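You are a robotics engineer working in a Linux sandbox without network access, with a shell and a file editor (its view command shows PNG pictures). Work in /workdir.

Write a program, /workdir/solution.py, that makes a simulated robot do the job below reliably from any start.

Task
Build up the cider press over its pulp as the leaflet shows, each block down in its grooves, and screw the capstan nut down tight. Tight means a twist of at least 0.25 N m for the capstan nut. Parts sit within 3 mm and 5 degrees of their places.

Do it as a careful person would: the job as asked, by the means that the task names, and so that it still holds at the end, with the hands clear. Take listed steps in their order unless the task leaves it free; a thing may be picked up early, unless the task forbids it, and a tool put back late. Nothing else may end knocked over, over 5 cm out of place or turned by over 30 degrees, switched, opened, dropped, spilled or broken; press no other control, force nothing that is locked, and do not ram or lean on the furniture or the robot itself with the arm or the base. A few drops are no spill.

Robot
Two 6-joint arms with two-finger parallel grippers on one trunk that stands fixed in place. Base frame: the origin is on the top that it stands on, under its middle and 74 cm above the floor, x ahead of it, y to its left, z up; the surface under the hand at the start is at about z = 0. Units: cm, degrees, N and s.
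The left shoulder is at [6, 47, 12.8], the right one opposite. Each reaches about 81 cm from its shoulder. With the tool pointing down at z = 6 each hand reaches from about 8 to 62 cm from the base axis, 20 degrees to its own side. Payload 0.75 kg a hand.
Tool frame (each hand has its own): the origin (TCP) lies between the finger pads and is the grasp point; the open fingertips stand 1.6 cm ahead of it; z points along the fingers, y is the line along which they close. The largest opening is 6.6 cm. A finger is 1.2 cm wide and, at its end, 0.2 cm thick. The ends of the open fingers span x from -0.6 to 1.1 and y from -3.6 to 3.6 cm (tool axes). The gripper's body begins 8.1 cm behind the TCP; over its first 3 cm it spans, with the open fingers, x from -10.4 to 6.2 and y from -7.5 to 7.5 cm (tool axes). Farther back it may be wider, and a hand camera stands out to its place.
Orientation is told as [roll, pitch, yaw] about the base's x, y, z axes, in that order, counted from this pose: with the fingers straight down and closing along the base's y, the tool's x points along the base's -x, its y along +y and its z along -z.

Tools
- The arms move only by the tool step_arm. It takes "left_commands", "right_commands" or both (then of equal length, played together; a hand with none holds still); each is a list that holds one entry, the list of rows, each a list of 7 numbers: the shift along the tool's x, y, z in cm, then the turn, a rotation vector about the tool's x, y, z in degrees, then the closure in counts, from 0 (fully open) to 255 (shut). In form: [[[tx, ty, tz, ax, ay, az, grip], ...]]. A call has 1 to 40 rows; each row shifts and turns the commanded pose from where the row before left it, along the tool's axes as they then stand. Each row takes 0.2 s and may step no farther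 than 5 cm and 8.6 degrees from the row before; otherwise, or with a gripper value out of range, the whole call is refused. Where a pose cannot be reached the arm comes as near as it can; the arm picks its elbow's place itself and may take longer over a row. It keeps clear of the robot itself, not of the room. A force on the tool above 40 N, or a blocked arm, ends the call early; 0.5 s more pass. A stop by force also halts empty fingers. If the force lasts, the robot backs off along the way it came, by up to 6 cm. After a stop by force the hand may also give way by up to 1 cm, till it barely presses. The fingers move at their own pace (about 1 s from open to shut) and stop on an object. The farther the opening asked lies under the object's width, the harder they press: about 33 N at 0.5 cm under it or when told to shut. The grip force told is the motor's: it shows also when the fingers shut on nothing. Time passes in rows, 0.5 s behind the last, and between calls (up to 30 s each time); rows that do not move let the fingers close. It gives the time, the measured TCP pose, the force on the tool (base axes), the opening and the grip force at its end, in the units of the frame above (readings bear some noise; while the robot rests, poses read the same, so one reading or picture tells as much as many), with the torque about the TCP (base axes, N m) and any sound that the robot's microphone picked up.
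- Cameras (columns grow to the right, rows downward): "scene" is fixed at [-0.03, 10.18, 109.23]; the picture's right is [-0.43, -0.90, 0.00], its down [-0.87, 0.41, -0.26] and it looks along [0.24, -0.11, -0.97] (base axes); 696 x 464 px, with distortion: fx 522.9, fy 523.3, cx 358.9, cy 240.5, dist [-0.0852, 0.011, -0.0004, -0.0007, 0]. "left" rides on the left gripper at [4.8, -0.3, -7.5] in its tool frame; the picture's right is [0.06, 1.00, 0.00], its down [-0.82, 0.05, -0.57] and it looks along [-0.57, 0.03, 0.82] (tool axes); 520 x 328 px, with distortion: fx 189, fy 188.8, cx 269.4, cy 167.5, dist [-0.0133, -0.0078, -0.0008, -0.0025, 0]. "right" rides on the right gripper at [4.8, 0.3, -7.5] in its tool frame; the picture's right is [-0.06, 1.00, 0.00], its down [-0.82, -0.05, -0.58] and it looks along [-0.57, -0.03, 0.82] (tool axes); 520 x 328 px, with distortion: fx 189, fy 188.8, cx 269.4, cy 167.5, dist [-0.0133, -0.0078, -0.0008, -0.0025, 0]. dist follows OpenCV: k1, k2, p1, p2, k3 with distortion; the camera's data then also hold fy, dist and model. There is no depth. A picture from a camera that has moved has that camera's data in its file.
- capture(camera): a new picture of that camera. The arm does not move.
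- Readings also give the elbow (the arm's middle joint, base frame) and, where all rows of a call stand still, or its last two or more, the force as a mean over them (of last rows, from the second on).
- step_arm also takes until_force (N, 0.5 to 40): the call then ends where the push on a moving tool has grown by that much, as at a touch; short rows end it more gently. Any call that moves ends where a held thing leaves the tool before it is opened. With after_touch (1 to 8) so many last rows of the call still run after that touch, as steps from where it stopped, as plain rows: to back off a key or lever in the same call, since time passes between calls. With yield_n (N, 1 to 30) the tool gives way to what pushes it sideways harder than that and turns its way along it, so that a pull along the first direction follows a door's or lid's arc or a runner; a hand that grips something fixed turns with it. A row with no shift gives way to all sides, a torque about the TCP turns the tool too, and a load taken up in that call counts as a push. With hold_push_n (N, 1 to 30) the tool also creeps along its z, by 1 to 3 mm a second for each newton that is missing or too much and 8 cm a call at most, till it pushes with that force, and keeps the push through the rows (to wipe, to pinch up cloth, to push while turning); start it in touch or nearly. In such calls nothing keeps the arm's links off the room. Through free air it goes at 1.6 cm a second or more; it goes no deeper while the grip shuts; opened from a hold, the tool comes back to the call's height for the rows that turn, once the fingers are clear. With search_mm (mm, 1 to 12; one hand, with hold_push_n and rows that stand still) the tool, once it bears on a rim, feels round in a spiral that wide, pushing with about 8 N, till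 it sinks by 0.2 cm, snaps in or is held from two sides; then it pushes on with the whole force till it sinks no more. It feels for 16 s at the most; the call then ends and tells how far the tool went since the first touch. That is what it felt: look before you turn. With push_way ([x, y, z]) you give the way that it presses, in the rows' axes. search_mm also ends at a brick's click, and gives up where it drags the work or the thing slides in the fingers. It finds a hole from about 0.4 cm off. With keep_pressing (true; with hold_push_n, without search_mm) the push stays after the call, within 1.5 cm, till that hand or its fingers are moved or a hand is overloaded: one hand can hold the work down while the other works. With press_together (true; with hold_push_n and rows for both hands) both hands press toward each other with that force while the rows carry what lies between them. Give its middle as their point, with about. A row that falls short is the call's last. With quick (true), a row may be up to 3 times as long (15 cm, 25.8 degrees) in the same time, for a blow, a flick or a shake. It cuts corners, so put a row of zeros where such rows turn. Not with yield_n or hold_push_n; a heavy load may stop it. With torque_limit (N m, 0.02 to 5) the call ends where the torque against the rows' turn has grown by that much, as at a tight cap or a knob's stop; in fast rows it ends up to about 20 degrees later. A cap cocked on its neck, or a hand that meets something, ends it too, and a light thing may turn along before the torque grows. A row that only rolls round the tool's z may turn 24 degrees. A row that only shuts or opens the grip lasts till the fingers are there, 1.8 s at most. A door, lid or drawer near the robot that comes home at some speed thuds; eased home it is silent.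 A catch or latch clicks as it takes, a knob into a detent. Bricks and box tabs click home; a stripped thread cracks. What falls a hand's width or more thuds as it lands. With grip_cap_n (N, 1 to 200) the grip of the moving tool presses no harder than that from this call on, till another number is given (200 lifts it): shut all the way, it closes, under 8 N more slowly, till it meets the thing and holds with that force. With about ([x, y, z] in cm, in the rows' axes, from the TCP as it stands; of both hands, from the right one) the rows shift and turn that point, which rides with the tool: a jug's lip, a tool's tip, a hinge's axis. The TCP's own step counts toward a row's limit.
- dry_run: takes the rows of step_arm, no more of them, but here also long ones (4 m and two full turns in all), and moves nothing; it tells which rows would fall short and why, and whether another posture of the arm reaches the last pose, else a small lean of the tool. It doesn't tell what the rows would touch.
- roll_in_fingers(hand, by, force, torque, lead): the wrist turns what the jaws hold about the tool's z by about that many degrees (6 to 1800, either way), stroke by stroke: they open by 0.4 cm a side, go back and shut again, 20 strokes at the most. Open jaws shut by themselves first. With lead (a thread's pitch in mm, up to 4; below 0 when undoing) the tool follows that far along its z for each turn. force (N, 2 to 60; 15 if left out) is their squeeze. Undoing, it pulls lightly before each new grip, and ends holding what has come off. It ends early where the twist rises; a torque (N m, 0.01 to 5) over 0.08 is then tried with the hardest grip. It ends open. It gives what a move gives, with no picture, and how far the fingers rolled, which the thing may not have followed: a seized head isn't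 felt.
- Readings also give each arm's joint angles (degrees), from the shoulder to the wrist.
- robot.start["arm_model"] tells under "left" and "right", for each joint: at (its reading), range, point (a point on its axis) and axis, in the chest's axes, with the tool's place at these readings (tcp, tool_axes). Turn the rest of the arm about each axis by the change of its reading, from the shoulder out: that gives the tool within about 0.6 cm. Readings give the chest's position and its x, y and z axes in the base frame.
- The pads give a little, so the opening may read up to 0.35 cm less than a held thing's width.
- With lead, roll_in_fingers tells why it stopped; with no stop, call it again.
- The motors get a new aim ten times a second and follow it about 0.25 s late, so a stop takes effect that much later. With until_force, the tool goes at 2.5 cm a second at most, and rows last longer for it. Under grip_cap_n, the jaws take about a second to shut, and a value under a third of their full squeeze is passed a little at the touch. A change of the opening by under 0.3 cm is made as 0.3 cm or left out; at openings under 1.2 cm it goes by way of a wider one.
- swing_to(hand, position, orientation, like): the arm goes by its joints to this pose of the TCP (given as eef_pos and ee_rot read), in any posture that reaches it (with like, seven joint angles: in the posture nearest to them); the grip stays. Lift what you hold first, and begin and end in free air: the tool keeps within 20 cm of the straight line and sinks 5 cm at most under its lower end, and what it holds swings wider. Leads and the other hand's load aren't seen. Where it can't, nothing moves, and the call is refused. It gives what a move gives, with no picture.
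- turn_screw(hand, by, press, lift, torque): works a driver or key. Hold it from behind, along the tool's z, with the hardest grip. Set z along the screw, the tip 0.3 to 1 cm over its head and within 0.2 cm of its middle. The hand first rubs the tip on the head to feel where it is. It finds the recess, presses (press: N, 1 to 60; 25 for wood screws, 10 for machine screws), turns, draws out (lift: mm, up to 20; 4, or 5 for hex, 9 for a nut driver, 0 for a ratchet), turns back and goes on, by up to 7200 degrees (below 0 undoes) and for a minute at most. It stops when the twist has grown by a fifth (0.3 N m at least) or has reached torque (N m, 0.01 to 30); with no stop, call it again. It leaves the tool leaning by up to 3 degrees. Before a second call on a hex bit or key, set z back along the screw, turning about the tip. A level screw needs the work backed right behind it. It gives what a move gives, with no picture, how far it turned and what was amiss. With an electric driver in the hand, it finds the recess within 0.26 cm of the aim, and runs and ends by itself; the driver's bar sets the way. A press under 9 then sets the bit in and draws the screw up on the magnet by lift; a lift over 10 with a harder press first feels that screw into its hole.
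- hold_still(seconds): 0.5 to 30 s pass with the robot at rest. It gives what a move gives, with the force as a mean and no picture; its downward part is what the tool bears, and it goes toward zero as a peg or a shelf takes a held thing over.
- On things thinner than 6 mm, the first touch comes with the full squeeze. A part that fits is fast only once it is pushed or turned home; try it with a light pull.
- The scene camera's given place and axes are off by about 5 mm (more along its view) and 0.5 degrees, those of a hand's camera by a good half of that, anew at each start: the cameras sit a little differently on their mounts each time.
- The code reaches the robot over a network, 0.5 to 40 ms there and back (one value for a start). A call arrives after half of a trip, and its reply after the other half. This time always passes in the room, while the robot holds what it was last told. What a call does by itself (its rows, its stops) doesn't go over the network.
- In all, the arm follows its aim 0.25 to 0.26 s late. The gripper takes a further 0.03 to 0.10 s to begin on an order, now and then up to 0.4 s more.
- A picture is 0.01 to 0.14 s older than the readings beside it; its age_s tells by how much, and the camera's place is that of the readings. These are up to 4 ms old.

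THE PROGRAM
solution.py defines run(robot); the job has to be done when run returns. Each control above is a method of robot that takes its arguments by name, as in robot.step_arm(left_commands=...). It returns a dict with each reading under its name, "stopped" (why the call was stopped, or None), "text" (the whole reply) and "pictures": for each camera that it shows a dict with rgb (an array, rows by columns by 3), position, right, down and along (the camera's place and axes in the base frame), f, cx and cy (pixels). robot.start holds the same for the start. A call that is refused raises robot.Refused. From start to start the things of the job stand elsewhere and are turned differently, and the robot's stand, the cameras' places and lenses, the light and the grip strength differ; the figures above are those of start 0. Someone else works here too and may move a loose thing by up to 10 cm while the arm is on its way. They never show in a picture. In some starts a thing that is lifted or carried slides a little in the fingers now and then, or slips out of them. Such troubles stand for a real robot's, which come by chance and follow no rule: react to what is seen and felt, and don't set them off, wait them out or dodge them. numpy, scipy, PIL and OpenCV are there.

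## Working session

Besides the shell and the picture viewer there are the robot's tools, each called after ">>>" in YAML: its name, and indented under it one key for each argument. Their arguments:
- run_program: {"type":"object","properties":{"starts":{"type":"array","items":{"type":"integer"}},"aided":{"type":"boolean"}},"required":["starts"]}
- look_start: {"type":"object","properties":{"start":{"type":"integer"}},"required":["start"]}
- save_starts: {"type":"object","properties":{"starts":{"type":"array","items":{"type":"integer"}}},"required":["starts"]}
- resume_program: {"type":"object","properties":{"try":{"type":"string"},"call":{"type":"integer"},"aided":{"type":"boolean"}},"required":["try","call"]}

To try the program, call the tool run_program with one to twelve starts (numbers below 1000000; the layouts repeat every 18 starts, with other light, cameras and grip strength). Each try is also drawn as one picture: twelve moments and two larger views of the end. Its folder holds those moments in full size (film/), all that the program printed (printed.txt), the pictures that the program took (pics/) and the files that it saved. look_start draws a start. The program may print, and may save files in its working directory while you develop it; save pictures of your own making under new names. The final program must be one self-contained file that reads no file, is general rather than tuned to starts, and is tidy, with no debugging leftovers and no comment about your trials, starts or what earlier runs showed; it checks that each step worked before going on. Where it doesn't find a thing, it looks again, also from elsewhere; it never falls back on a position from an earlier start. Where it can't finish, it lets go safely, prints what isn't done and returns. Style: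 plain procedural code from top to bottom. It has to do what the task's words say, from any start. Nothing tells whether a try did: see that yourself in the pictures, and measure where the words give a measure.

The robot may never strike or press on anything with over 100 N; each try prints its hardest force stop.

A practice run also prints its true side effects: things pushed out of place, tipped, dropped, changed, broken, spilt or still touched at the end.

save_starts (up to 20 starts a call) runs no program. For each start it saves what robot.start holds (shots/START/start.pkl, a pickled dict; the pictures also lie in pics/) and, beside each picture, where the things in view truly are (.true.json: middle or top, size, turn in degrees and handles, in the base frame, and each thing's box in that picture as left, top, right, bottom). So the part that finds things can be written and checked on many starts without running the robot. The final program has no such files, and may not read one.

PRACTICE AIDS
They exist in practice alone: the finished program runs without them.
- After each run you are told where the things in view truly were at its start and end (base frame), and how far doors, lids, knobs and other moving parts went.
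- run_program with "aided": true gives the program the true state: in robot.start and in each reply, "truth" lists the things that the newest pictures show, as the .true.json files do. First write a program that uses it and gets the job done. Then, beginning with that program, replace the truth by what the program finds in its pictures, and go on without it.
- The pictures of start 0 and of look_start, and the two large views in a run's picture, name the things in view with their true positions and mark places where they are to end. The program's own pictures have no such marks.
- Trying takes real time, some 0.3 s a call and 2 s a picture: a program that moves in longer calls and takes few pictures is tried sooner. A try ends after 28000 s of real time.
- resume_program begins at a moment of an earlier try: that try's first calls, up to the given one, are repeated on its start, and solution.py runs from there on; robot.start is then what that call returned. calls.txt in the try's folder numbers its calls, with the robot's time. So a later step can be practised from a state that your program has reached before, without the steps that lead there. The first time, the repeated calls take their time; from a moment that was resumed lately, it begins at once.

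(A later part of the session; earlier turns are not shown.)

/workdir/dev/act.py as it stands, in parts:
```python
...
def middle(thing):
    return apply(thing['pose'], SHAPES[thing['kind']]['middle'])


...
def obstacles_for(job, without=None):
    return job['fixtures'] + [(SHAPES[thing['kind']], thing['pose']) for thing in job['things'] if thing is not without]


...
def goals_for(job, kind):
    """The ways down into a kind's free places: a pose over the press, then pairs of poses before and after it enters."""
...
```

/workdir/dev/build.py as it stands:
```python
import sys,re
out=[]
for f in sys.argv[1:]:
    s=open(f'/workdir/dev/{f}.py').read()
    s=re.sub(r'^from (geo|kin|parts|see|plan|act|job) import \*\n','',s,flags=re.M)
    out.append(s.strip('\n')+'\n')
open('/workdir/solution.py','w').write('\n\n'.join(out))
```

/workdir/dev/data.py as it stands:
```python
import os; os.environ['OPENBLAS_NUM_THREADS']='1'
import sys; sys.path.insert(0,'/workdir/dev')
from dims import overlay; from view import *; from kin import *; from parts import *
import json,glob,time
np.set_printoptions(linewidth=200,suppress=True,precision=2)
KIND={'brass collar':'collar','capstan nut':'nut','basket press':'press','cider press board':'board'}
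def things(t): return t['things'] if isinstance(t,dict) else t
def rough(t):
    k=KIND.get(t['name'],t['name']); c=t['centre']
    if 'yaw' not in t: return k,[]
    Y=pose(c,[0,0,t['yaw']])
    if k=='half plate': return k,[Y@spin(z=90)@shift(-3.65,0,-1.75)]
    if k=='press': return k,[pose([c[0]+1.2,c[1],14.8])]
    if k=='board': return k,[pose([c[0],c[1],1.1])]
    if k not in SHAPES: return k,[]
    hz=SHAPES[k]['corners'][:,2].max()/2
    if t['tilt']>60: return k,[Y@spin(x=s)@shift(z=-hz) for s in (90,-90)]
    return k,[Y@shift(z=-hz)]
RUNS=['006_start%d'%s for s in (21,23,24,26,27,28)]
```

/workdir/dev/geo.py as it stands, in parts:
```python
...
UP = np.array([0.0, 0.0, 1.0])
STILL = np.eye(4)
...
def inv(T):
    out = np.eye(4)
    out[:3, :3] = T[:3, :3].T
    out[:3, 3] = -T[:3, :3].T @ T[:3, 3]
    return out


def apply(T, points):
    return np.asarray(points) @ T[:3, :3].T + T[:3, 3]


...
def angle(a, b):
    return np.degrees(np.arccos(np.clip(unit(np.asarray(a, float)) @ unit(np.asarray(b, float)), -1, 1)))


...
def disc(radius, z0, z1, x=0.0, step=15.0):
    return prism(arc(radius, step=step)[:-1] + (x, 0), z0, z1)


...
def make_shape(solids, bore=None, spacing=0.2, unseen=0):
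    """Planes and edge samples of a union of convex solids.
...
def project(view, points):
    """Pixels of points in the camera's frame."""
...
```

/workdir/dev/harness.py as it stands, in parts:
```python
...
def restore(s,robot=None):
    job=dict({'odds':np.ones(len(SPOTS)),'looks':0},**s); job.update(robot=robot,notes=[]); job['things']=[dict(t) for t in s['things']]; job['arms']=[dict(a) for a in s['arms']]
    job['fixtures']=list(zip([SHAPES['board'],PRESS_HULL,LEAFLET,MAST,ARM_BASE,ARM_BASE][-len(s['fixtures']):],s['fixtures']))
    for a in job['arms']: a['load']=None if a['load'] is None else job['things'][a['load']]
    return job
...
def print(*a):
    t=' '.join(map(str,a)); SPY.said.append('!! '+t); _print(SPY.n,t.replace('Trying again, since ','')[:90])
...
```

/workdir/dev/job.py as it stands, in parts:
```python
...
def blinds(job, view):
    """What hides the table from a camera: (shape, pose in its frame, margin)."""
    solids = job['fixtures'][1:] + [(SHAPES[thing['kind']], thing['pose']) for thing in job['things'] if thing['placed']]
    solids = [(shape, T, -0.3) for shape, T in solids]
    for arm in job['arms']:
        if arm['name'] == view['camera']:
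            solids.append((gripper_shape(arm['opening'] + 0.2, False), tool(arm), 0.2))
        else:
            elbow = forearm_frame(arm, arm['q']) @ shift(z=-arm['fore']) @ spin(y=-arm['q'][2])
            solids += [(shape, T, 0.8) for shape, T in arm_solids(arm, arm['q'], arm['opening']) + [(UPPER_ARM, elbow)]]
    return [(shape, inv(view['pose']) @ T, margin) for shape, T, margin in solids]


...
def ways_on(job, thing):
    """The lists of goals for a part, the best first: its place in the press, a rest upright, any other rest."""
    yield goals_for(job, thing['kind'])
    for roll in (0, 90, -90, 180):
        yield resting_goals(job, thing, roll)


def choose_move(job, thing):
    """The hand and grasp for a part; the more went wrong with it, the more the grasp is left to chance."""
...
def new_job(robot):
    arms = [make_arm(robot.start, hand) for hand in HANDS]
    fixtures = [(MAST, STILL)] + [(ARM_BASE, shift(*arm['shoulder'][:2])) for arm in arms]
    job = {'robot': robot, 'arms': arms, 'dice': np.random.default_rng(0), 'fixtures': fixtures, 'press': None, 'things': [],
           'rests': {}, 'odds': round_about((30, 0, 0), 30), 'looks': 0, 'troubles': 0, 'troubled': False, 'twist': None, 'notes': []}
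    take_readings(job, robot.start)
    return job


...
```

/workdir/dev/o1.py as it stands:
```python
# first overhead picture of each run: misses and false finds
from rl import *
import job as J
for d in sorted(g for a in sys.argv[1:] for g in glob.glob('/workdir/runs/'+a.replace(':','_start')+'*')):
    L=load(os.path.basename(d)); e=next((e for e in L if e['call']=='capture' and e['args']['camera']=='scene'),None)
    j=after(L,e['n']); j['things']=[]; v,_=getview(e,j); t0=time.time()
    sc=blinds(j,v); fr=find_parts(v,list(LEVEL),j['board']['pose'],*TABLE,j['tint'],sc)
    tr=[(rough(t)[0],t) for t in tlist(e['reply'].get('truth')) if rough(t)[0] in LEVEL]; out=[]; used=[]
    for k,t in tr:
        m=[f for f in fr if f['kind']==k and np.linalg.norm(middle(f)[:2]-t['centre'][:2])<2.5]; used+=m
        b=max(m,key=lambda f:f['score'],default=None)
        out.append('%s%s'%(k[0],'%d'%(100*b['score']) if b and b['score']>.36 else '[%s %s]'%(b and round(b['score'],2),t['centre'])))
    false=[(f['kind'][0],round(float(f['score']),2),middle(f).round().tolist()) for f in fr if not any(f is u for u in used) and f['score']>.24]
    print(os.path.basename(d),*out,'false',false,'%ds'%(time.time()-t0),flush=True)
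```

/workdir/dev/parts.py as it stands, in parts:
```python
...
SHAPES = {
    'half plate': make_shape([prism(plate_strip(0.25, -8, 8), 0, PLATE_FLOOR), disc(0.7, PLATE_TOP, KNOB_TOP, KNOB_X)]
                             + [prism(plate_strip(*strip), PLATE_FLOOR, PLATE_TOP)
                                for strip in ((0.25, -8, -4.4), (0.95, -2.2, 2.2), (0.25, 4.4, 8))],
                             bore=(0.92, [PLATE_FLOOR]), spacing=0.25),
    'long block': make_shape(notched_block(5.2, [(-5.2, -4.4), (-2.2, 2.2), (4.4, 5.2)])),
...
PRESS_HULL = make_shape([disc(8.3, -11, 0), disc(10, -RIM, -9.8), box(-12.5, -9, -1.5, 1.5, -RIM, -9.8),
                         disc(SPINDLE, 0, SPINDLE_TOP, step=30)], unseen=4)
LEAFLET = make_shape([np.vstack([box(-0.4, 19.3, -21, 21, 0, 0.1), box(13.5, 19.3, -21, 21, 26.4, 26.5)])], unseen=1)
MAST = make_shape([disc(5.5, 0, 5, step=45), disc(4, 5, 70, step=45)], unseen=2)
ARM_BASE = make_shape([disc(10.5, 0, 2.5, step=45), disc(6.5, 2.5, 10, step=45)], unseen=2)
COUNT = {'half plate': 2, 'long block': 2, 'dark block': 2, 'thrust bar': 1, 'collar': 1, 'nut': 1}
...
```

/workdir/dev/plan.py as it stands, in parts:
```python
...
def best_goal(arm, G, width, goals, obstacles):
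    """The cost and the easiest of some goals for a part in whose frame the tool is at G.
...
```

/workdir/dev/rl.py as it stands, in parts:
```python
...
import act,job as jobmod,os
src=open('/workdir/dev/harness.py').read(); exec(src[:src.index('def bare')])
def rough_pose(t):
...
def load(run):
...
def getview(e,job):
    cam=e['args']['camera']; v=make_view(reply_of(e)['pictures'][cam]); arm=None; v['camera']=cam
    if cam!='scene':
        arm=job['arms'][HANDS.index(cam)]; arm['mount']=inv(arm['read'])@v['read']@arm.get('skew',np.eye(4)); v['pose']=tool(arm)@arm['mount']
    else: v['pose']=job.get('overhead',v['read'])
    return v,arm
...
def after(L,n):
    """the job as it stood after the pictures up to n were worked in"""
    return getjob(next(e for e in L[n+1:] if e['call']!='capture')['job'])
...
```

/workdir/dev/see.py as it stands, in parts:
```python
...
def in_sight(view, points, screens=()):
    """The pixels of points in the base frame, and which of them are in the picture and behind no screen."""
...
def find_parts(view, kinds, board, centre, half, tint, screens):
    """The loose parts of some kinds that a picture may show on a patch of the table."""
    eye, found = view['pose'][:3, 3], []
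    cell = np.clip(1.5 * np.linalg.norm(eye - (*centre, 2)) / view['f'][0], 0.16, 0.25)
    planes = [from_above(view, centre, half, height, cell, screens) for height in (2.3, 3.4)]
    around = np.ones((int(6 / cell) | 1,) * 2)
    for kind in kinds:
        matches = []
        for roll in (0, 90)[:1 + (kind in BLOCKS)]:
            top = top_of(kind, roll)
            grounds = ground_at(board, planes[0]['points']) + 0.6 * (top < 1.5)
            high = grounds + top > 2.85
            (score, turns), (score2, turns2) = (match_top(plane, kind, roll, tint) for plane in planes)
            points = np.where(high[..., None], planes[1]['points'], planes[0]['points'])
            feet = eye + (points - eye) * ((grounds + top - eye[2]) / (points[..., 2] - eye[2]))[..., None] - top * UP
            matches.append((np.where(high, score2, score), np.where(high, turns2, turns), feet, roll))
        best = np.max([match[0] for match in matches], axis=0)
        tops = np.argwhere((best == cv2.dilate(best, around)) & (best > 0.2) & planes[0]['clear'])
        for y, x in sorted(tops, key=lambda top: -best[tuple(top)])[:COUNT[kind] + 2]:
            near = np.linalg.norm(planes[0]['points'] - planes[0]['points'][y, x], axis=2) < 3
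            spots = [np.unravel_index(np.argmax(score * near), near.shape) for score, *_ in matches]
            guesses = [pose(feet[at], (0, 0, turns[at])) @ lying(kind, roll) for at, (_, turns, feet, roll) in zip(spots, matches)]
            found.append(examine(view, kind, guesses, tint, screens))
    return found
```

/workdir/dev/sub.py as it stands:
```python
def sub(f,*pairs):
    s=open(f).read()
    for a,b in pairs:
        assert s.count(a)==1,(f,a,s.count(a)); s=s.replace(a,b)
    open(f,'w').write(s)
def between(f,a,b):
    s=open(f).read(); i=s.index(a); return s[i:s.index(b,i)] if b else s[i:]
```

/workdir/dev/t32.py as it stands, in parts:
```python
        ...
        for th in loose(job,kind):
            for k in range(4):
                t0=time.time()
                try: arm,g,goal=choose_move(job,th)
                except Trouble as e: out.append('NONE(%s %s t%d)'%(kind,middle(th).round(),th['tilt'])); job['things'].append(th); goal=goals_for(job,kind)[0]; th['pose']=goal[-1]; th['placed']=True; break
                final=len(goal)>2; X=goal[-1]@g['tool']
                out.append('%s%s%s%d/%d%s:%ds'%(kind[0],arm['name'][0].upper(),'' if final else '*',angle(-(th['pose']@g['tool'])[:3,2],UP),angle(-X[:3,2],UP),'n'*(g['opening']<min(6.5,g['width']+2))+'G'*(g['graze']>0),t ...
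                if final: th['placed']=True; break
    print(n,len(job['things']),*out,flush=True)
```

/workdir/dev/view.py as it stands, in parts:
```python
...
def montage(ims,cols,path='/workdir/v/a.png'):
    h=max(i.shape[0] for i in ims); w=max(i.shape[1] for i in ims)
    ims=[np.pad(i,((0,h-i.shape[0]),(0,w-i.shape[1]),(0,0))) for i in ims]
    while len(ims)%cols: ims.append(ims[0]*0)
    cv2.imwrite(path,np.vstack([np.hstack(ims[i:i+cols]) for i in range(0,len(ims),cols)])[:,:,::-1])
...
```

View /workdir/v/a.png

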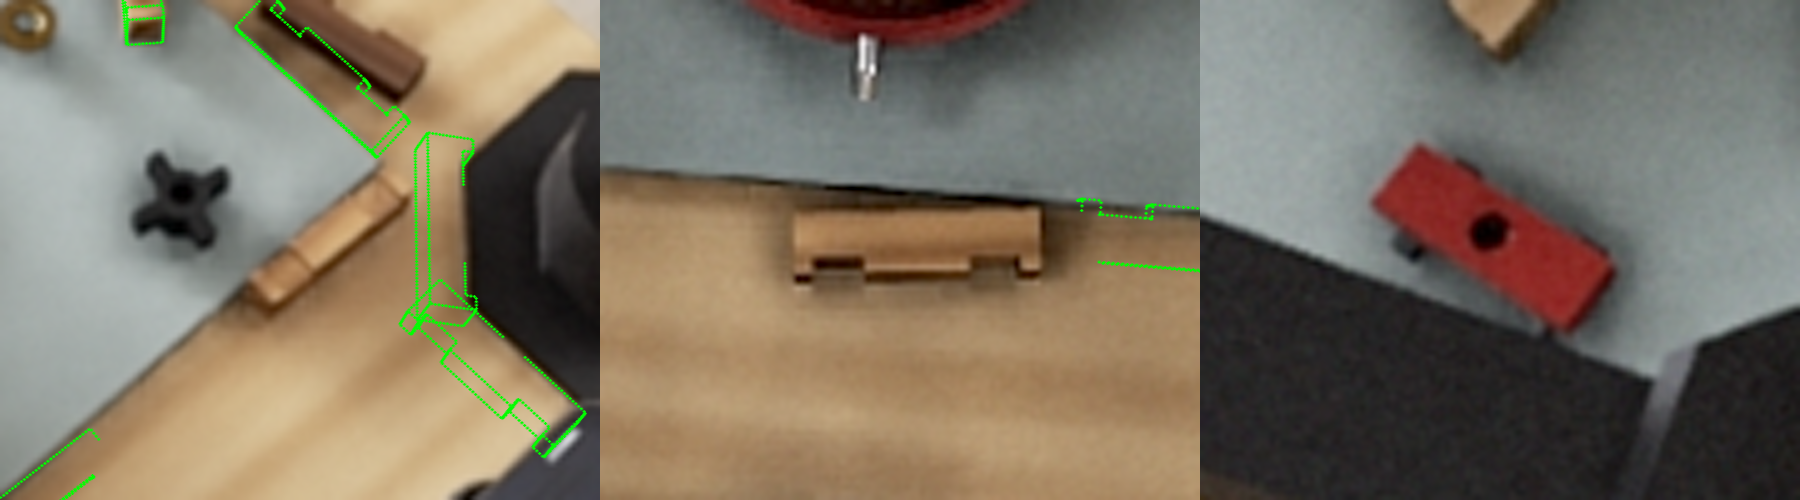

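```bash
cd /workdir/dev; export OPENBLAS_NUM_THREADS=1; cat > o3.py <<'E'
from rl import *
ims=[]
for run in ('021:41','022:9','022:5','021:43'):
    L=load(run); e=next((e for e in L if e['call']=='capture' and e['args']['camera']=='scene'),None)
    j=after(L,e['n']); j['things']=[]; v,_=getview(e,j); sc=blinds(j,v); print(v['pose'][:3,3].round(1))
    P=np.array([(x,y,2.3) for x in np.arange(-3,64,.7) for y in np.arange(-55,55,.7)]); px,cl=in_sight(v,P,sc)
    im=cv2.resize(v['rgb'].astype(np.uint8),None,fx=1.3,fy=1.3)
    for u,w in (px[~cl]*1.3).astype(int): cv2.circle(im,(int(u),int(w)),1,(255,0,255),-1)
    ims.append(im)
montage(ims,2)
E
python3 o3.py
```

```text
[-18.5  31.6 142.3]
[ -8.5   0.2 106.8]
[-10.7  55.3  92.9]
[ -4.3  16.  142.5]
```

View /workdir/v/a.png

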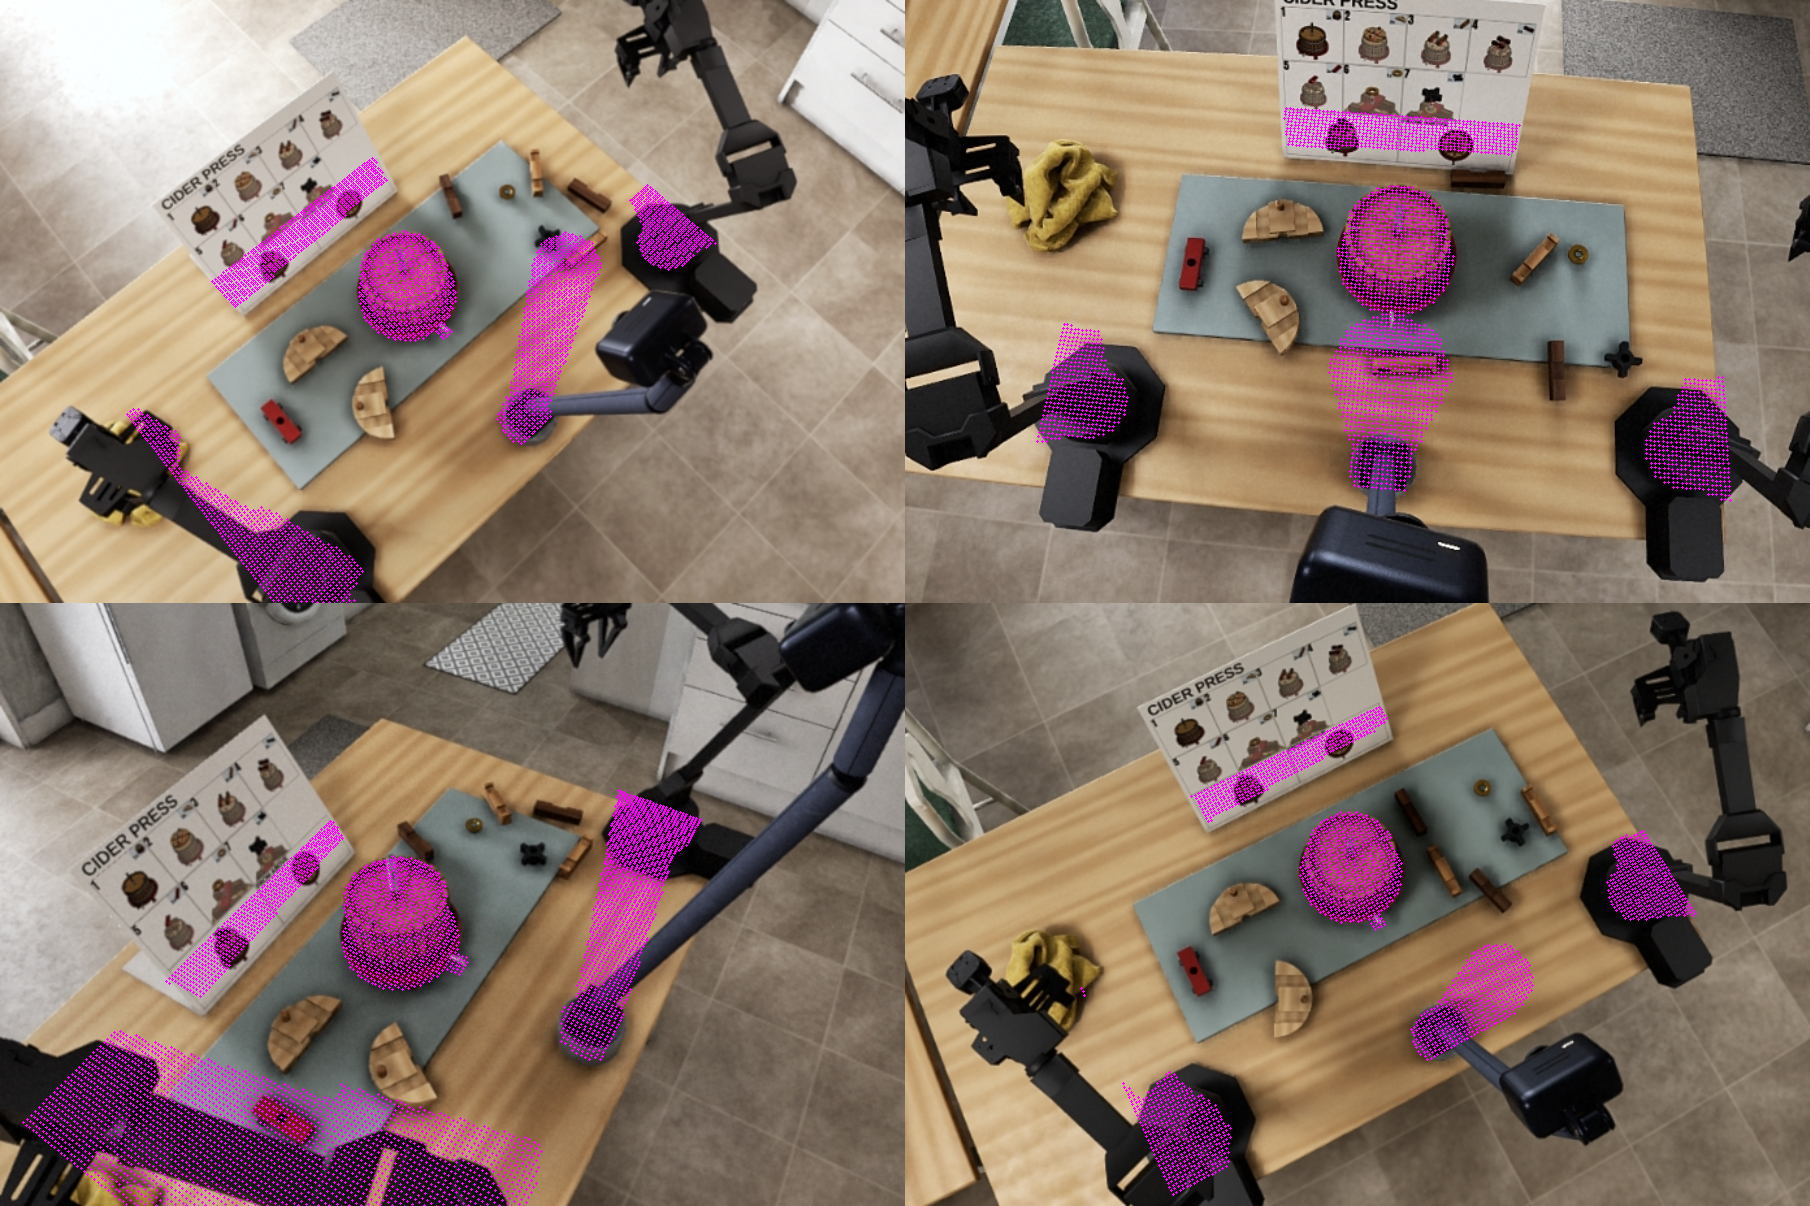

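```bash
cd /workdir/dev; export OPENBLAS_NUM_THREADS=1; cat > o4.py <<'E'
from rl import *
V=[]
for run in ('021:41','022:5','021:43','022:9'):
    L=load(run); e=next((e for e in L if e['call']=='capture' and e['args']['camera']=='scene'),None)
    V.append(getview(e,after(L,e['n']))[0])
def tri(px):
    f=lambda p:np.concatenate([project(v,apply(inv(v['pose']),p))-np.array(q)/1.3 for v,q in zip(V,px) if q])
    r=least_squares(f,[-5,0,40.]); return r.x.round(1),np.abs(r.fun).max().round(1)
print('knee',tri([(657,401),(850,162),None,None]))
print('foot',tri([(527,412),(592,425),(1440-905,1030-603),(1383-905,462)]))
print('head',tri([(645,335),(835,35),(1560-905,1105-603),None]))
E
python3 o4.py
```

```text
knee (array([-15.7,   0.1,  58.4]), np.float64(3.3))
foot (array([ 0.6, -0.6,  2.5]), np.float64(1.9))
head (array([-11.4,   0.2,  68.5]), np.float64(14.6))
```

```bash
cd /workdir/dev; export OPENBLAS_NUM_THREADS=1; python3 - <<'E'
from sub import *
sub('parts.py',("MAST = make_shape([disc(5.5, 0, 5, step=45), disc(4, 5, 70, step=45)], unseen=2)",
"MAST = make_shape([disc(5.5, 0, 5, step=45), np.vstack([disc(3, 5, 6, step=45), disc(3, 59, 60, -16, 45)])], unseen=2)\nTRUNK = make_shape([disc(4, 0, 70, step=45)], unseen=1)     # the room that the arms are kept out of"))
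sub('job.py',("solids = job['fixtures'][1:] + [(SHAPES","solids = job['fixtures'][1:-1] + [(SHAPES"),
("for arm in arms]\n    job =","for arm in arms] + [(TRUNK, STILL)]\n    job ="))
sub('harness.py',("    job['fixtures']=list(zip([SHAPES['board'],PRESS_HULL,LEAFLET,MAST,ARM_BASE,ARM_BASE][-len(s['fixtures']):],s['fixtures']))",
"    F=s['fixtures']+[STILL]*(len(s['fixtures'])%3==0)\n    job['fixtures']=list(zip([SHAPES['board'],PRESS_HULL,LEAFLET,MAST,ARM_BASE,ARM_BASE,TRUNK][-len(F):],F))"))
E
python3 o1.py 021:41 022:9 021:42; python3 build.py geo kin parts see plan act job harness; cd ..; python3 -c "import solution"
```

```text
021_start41 h60 h58 l41 l[None [37.2, -38.3, 2.4]] d69 d58 t69 c46 n56 false [('l', 0.36, [45.0, -22.0, 2.0]), ('d', 0.29, [17.0, -35.0, 1.0])] 11s
021_start42 h66 h57 l57 l42 d62 d53 t78 c60 n54 false [('l', 0.32, [26.0, -38.0, 2.0]), ('l', 0.25, [19.0, -10.0, 1.0]), ('d', 0.28, [25.0, -14.0, 2.0])] 11s
022_start9 h61 h61 l74 l68 d67 d59 t76 c66 n65 false [('d', 0.4, [37.0, -23.0, 2.0]), ('d', 0.26, [17.0, -3.0, 1.0])] 11s
```

```bash
cd /workdir/dev; export OPENBLAS_NUM_THREADS=1; python3 - <<'E'
from sub import *
sub('see.py',("[:COUNT[kind] + 2]:","[:2 * COUNT[kind] + 1]:"))
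E
python3 o1.py 021:41; python3 t32.py 2 8 10 12 16 ; python3 build.py geo kin parts see plan act job harness; cd ..; python3 -c "import solution"
```

```text
021_start41 h60 h58 l41 l48 d69 d58 t69 c46 n56 false [('l', 0.36, [45.0, -22.0, 2.0]), ('d', 0.29, [17.0, -35.0, 1.0])] 13s
Traceback (most recent call last):
  File "/workdir/dev/t32.py", line 24, in <module>
    try: arm,g,goal=choose_move(job,th)
         ^^^^^^^^^^
ValueError: not enough values to unpack (expected 3, got 2)
```

```bash
cd /workdir/dev; export OPENBLAS_NUM_THREADS=1; python3 - <<'E'
from sub import *
sub('t32.py',(between('t32.py',"            for k in range(4):","    print(n,len"),'''            t0=time.time()
            try:
                arm,g=choose_move(job,th); ob=obstacles_for(job,th)
                num=next(k for k,goals in enumerate(ways_on(job,th)) if best_goal(arm,g['held'],g['width'],goals,ob)[1])
                out.append('%s%s%s%d%s:%ds'%(kind[0],arm['name'][0].upper(),'*'*num,angle(-(th['pose']@g['tool'])[:3,2],UP),'n'*(g['opening']<min(6.5,g['width']+2))+'G'*(g['graze']>0),time.time()-t0))
            except Trouble as e: out.append('NONE(%s %s t%d)'%(kind,middle(th).round(),th['tilt'])); job['things'].append(th)
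            th['pose']=goals_for(job,kind)[0][-1]; th['placed']=True
'''))
E
(python3 t32.py 2 8 10 11 12 & python3 t32.py 14 15 16 17 9; wait)
```

```text
2 9 hL7:0s hL7:0s lR22:5s lR22:6s dR7:6s dR7:3s tL30:2s cR30:8s nR22:1s
14 9 hL7:0s hL7:1s lR**22:6s lR22:6s dR7:6s dR7:5s tL30:2s cR30:8s nR22:1s
8 9 hL7:0s hL7:0s lR22:7s lR22:6s dR7:3s dR15:2s tL30:2s cR30:8s nR22:1s
15 9 hL7:0s hL15:1s lR22:5s lR22:6s dR7:6s dR7:3s tL30:2s cR30:8s nR22:1s
16 9 hL0:0s hL0:0s lR22:6s lR22:7s dR15:3s dR15:5s tL30:2s cR22:7s nR22:0s
10 9 hL15:1s hL15:1s lR22:6s lR22:6s dR7:7s dR30:4s tL52:4s cR15:7s nR15:1s
17 9 hL7:0s hL7:0s lR22:7s lR22:6s dR7:6s dR15:3s tL30:2s cR30:8s nR22:1s
11 9 hL7:0s hL0:2s lR22:6s lR22:6s dR7:6s dR15:5s tL30:2s cR30:8s nR22:0s
12 9 hL7:0s hL7:0s lR22:6s lR22:4s dL7:6s dR7:4s tL30:2s cR30:8s nR22:2s
9 9 hL15:1s hL7:0s lR**7n:8s lR22:6s dR7:6s dR**17nG:27s tL30:2s cR30:7s nR22:0s
```

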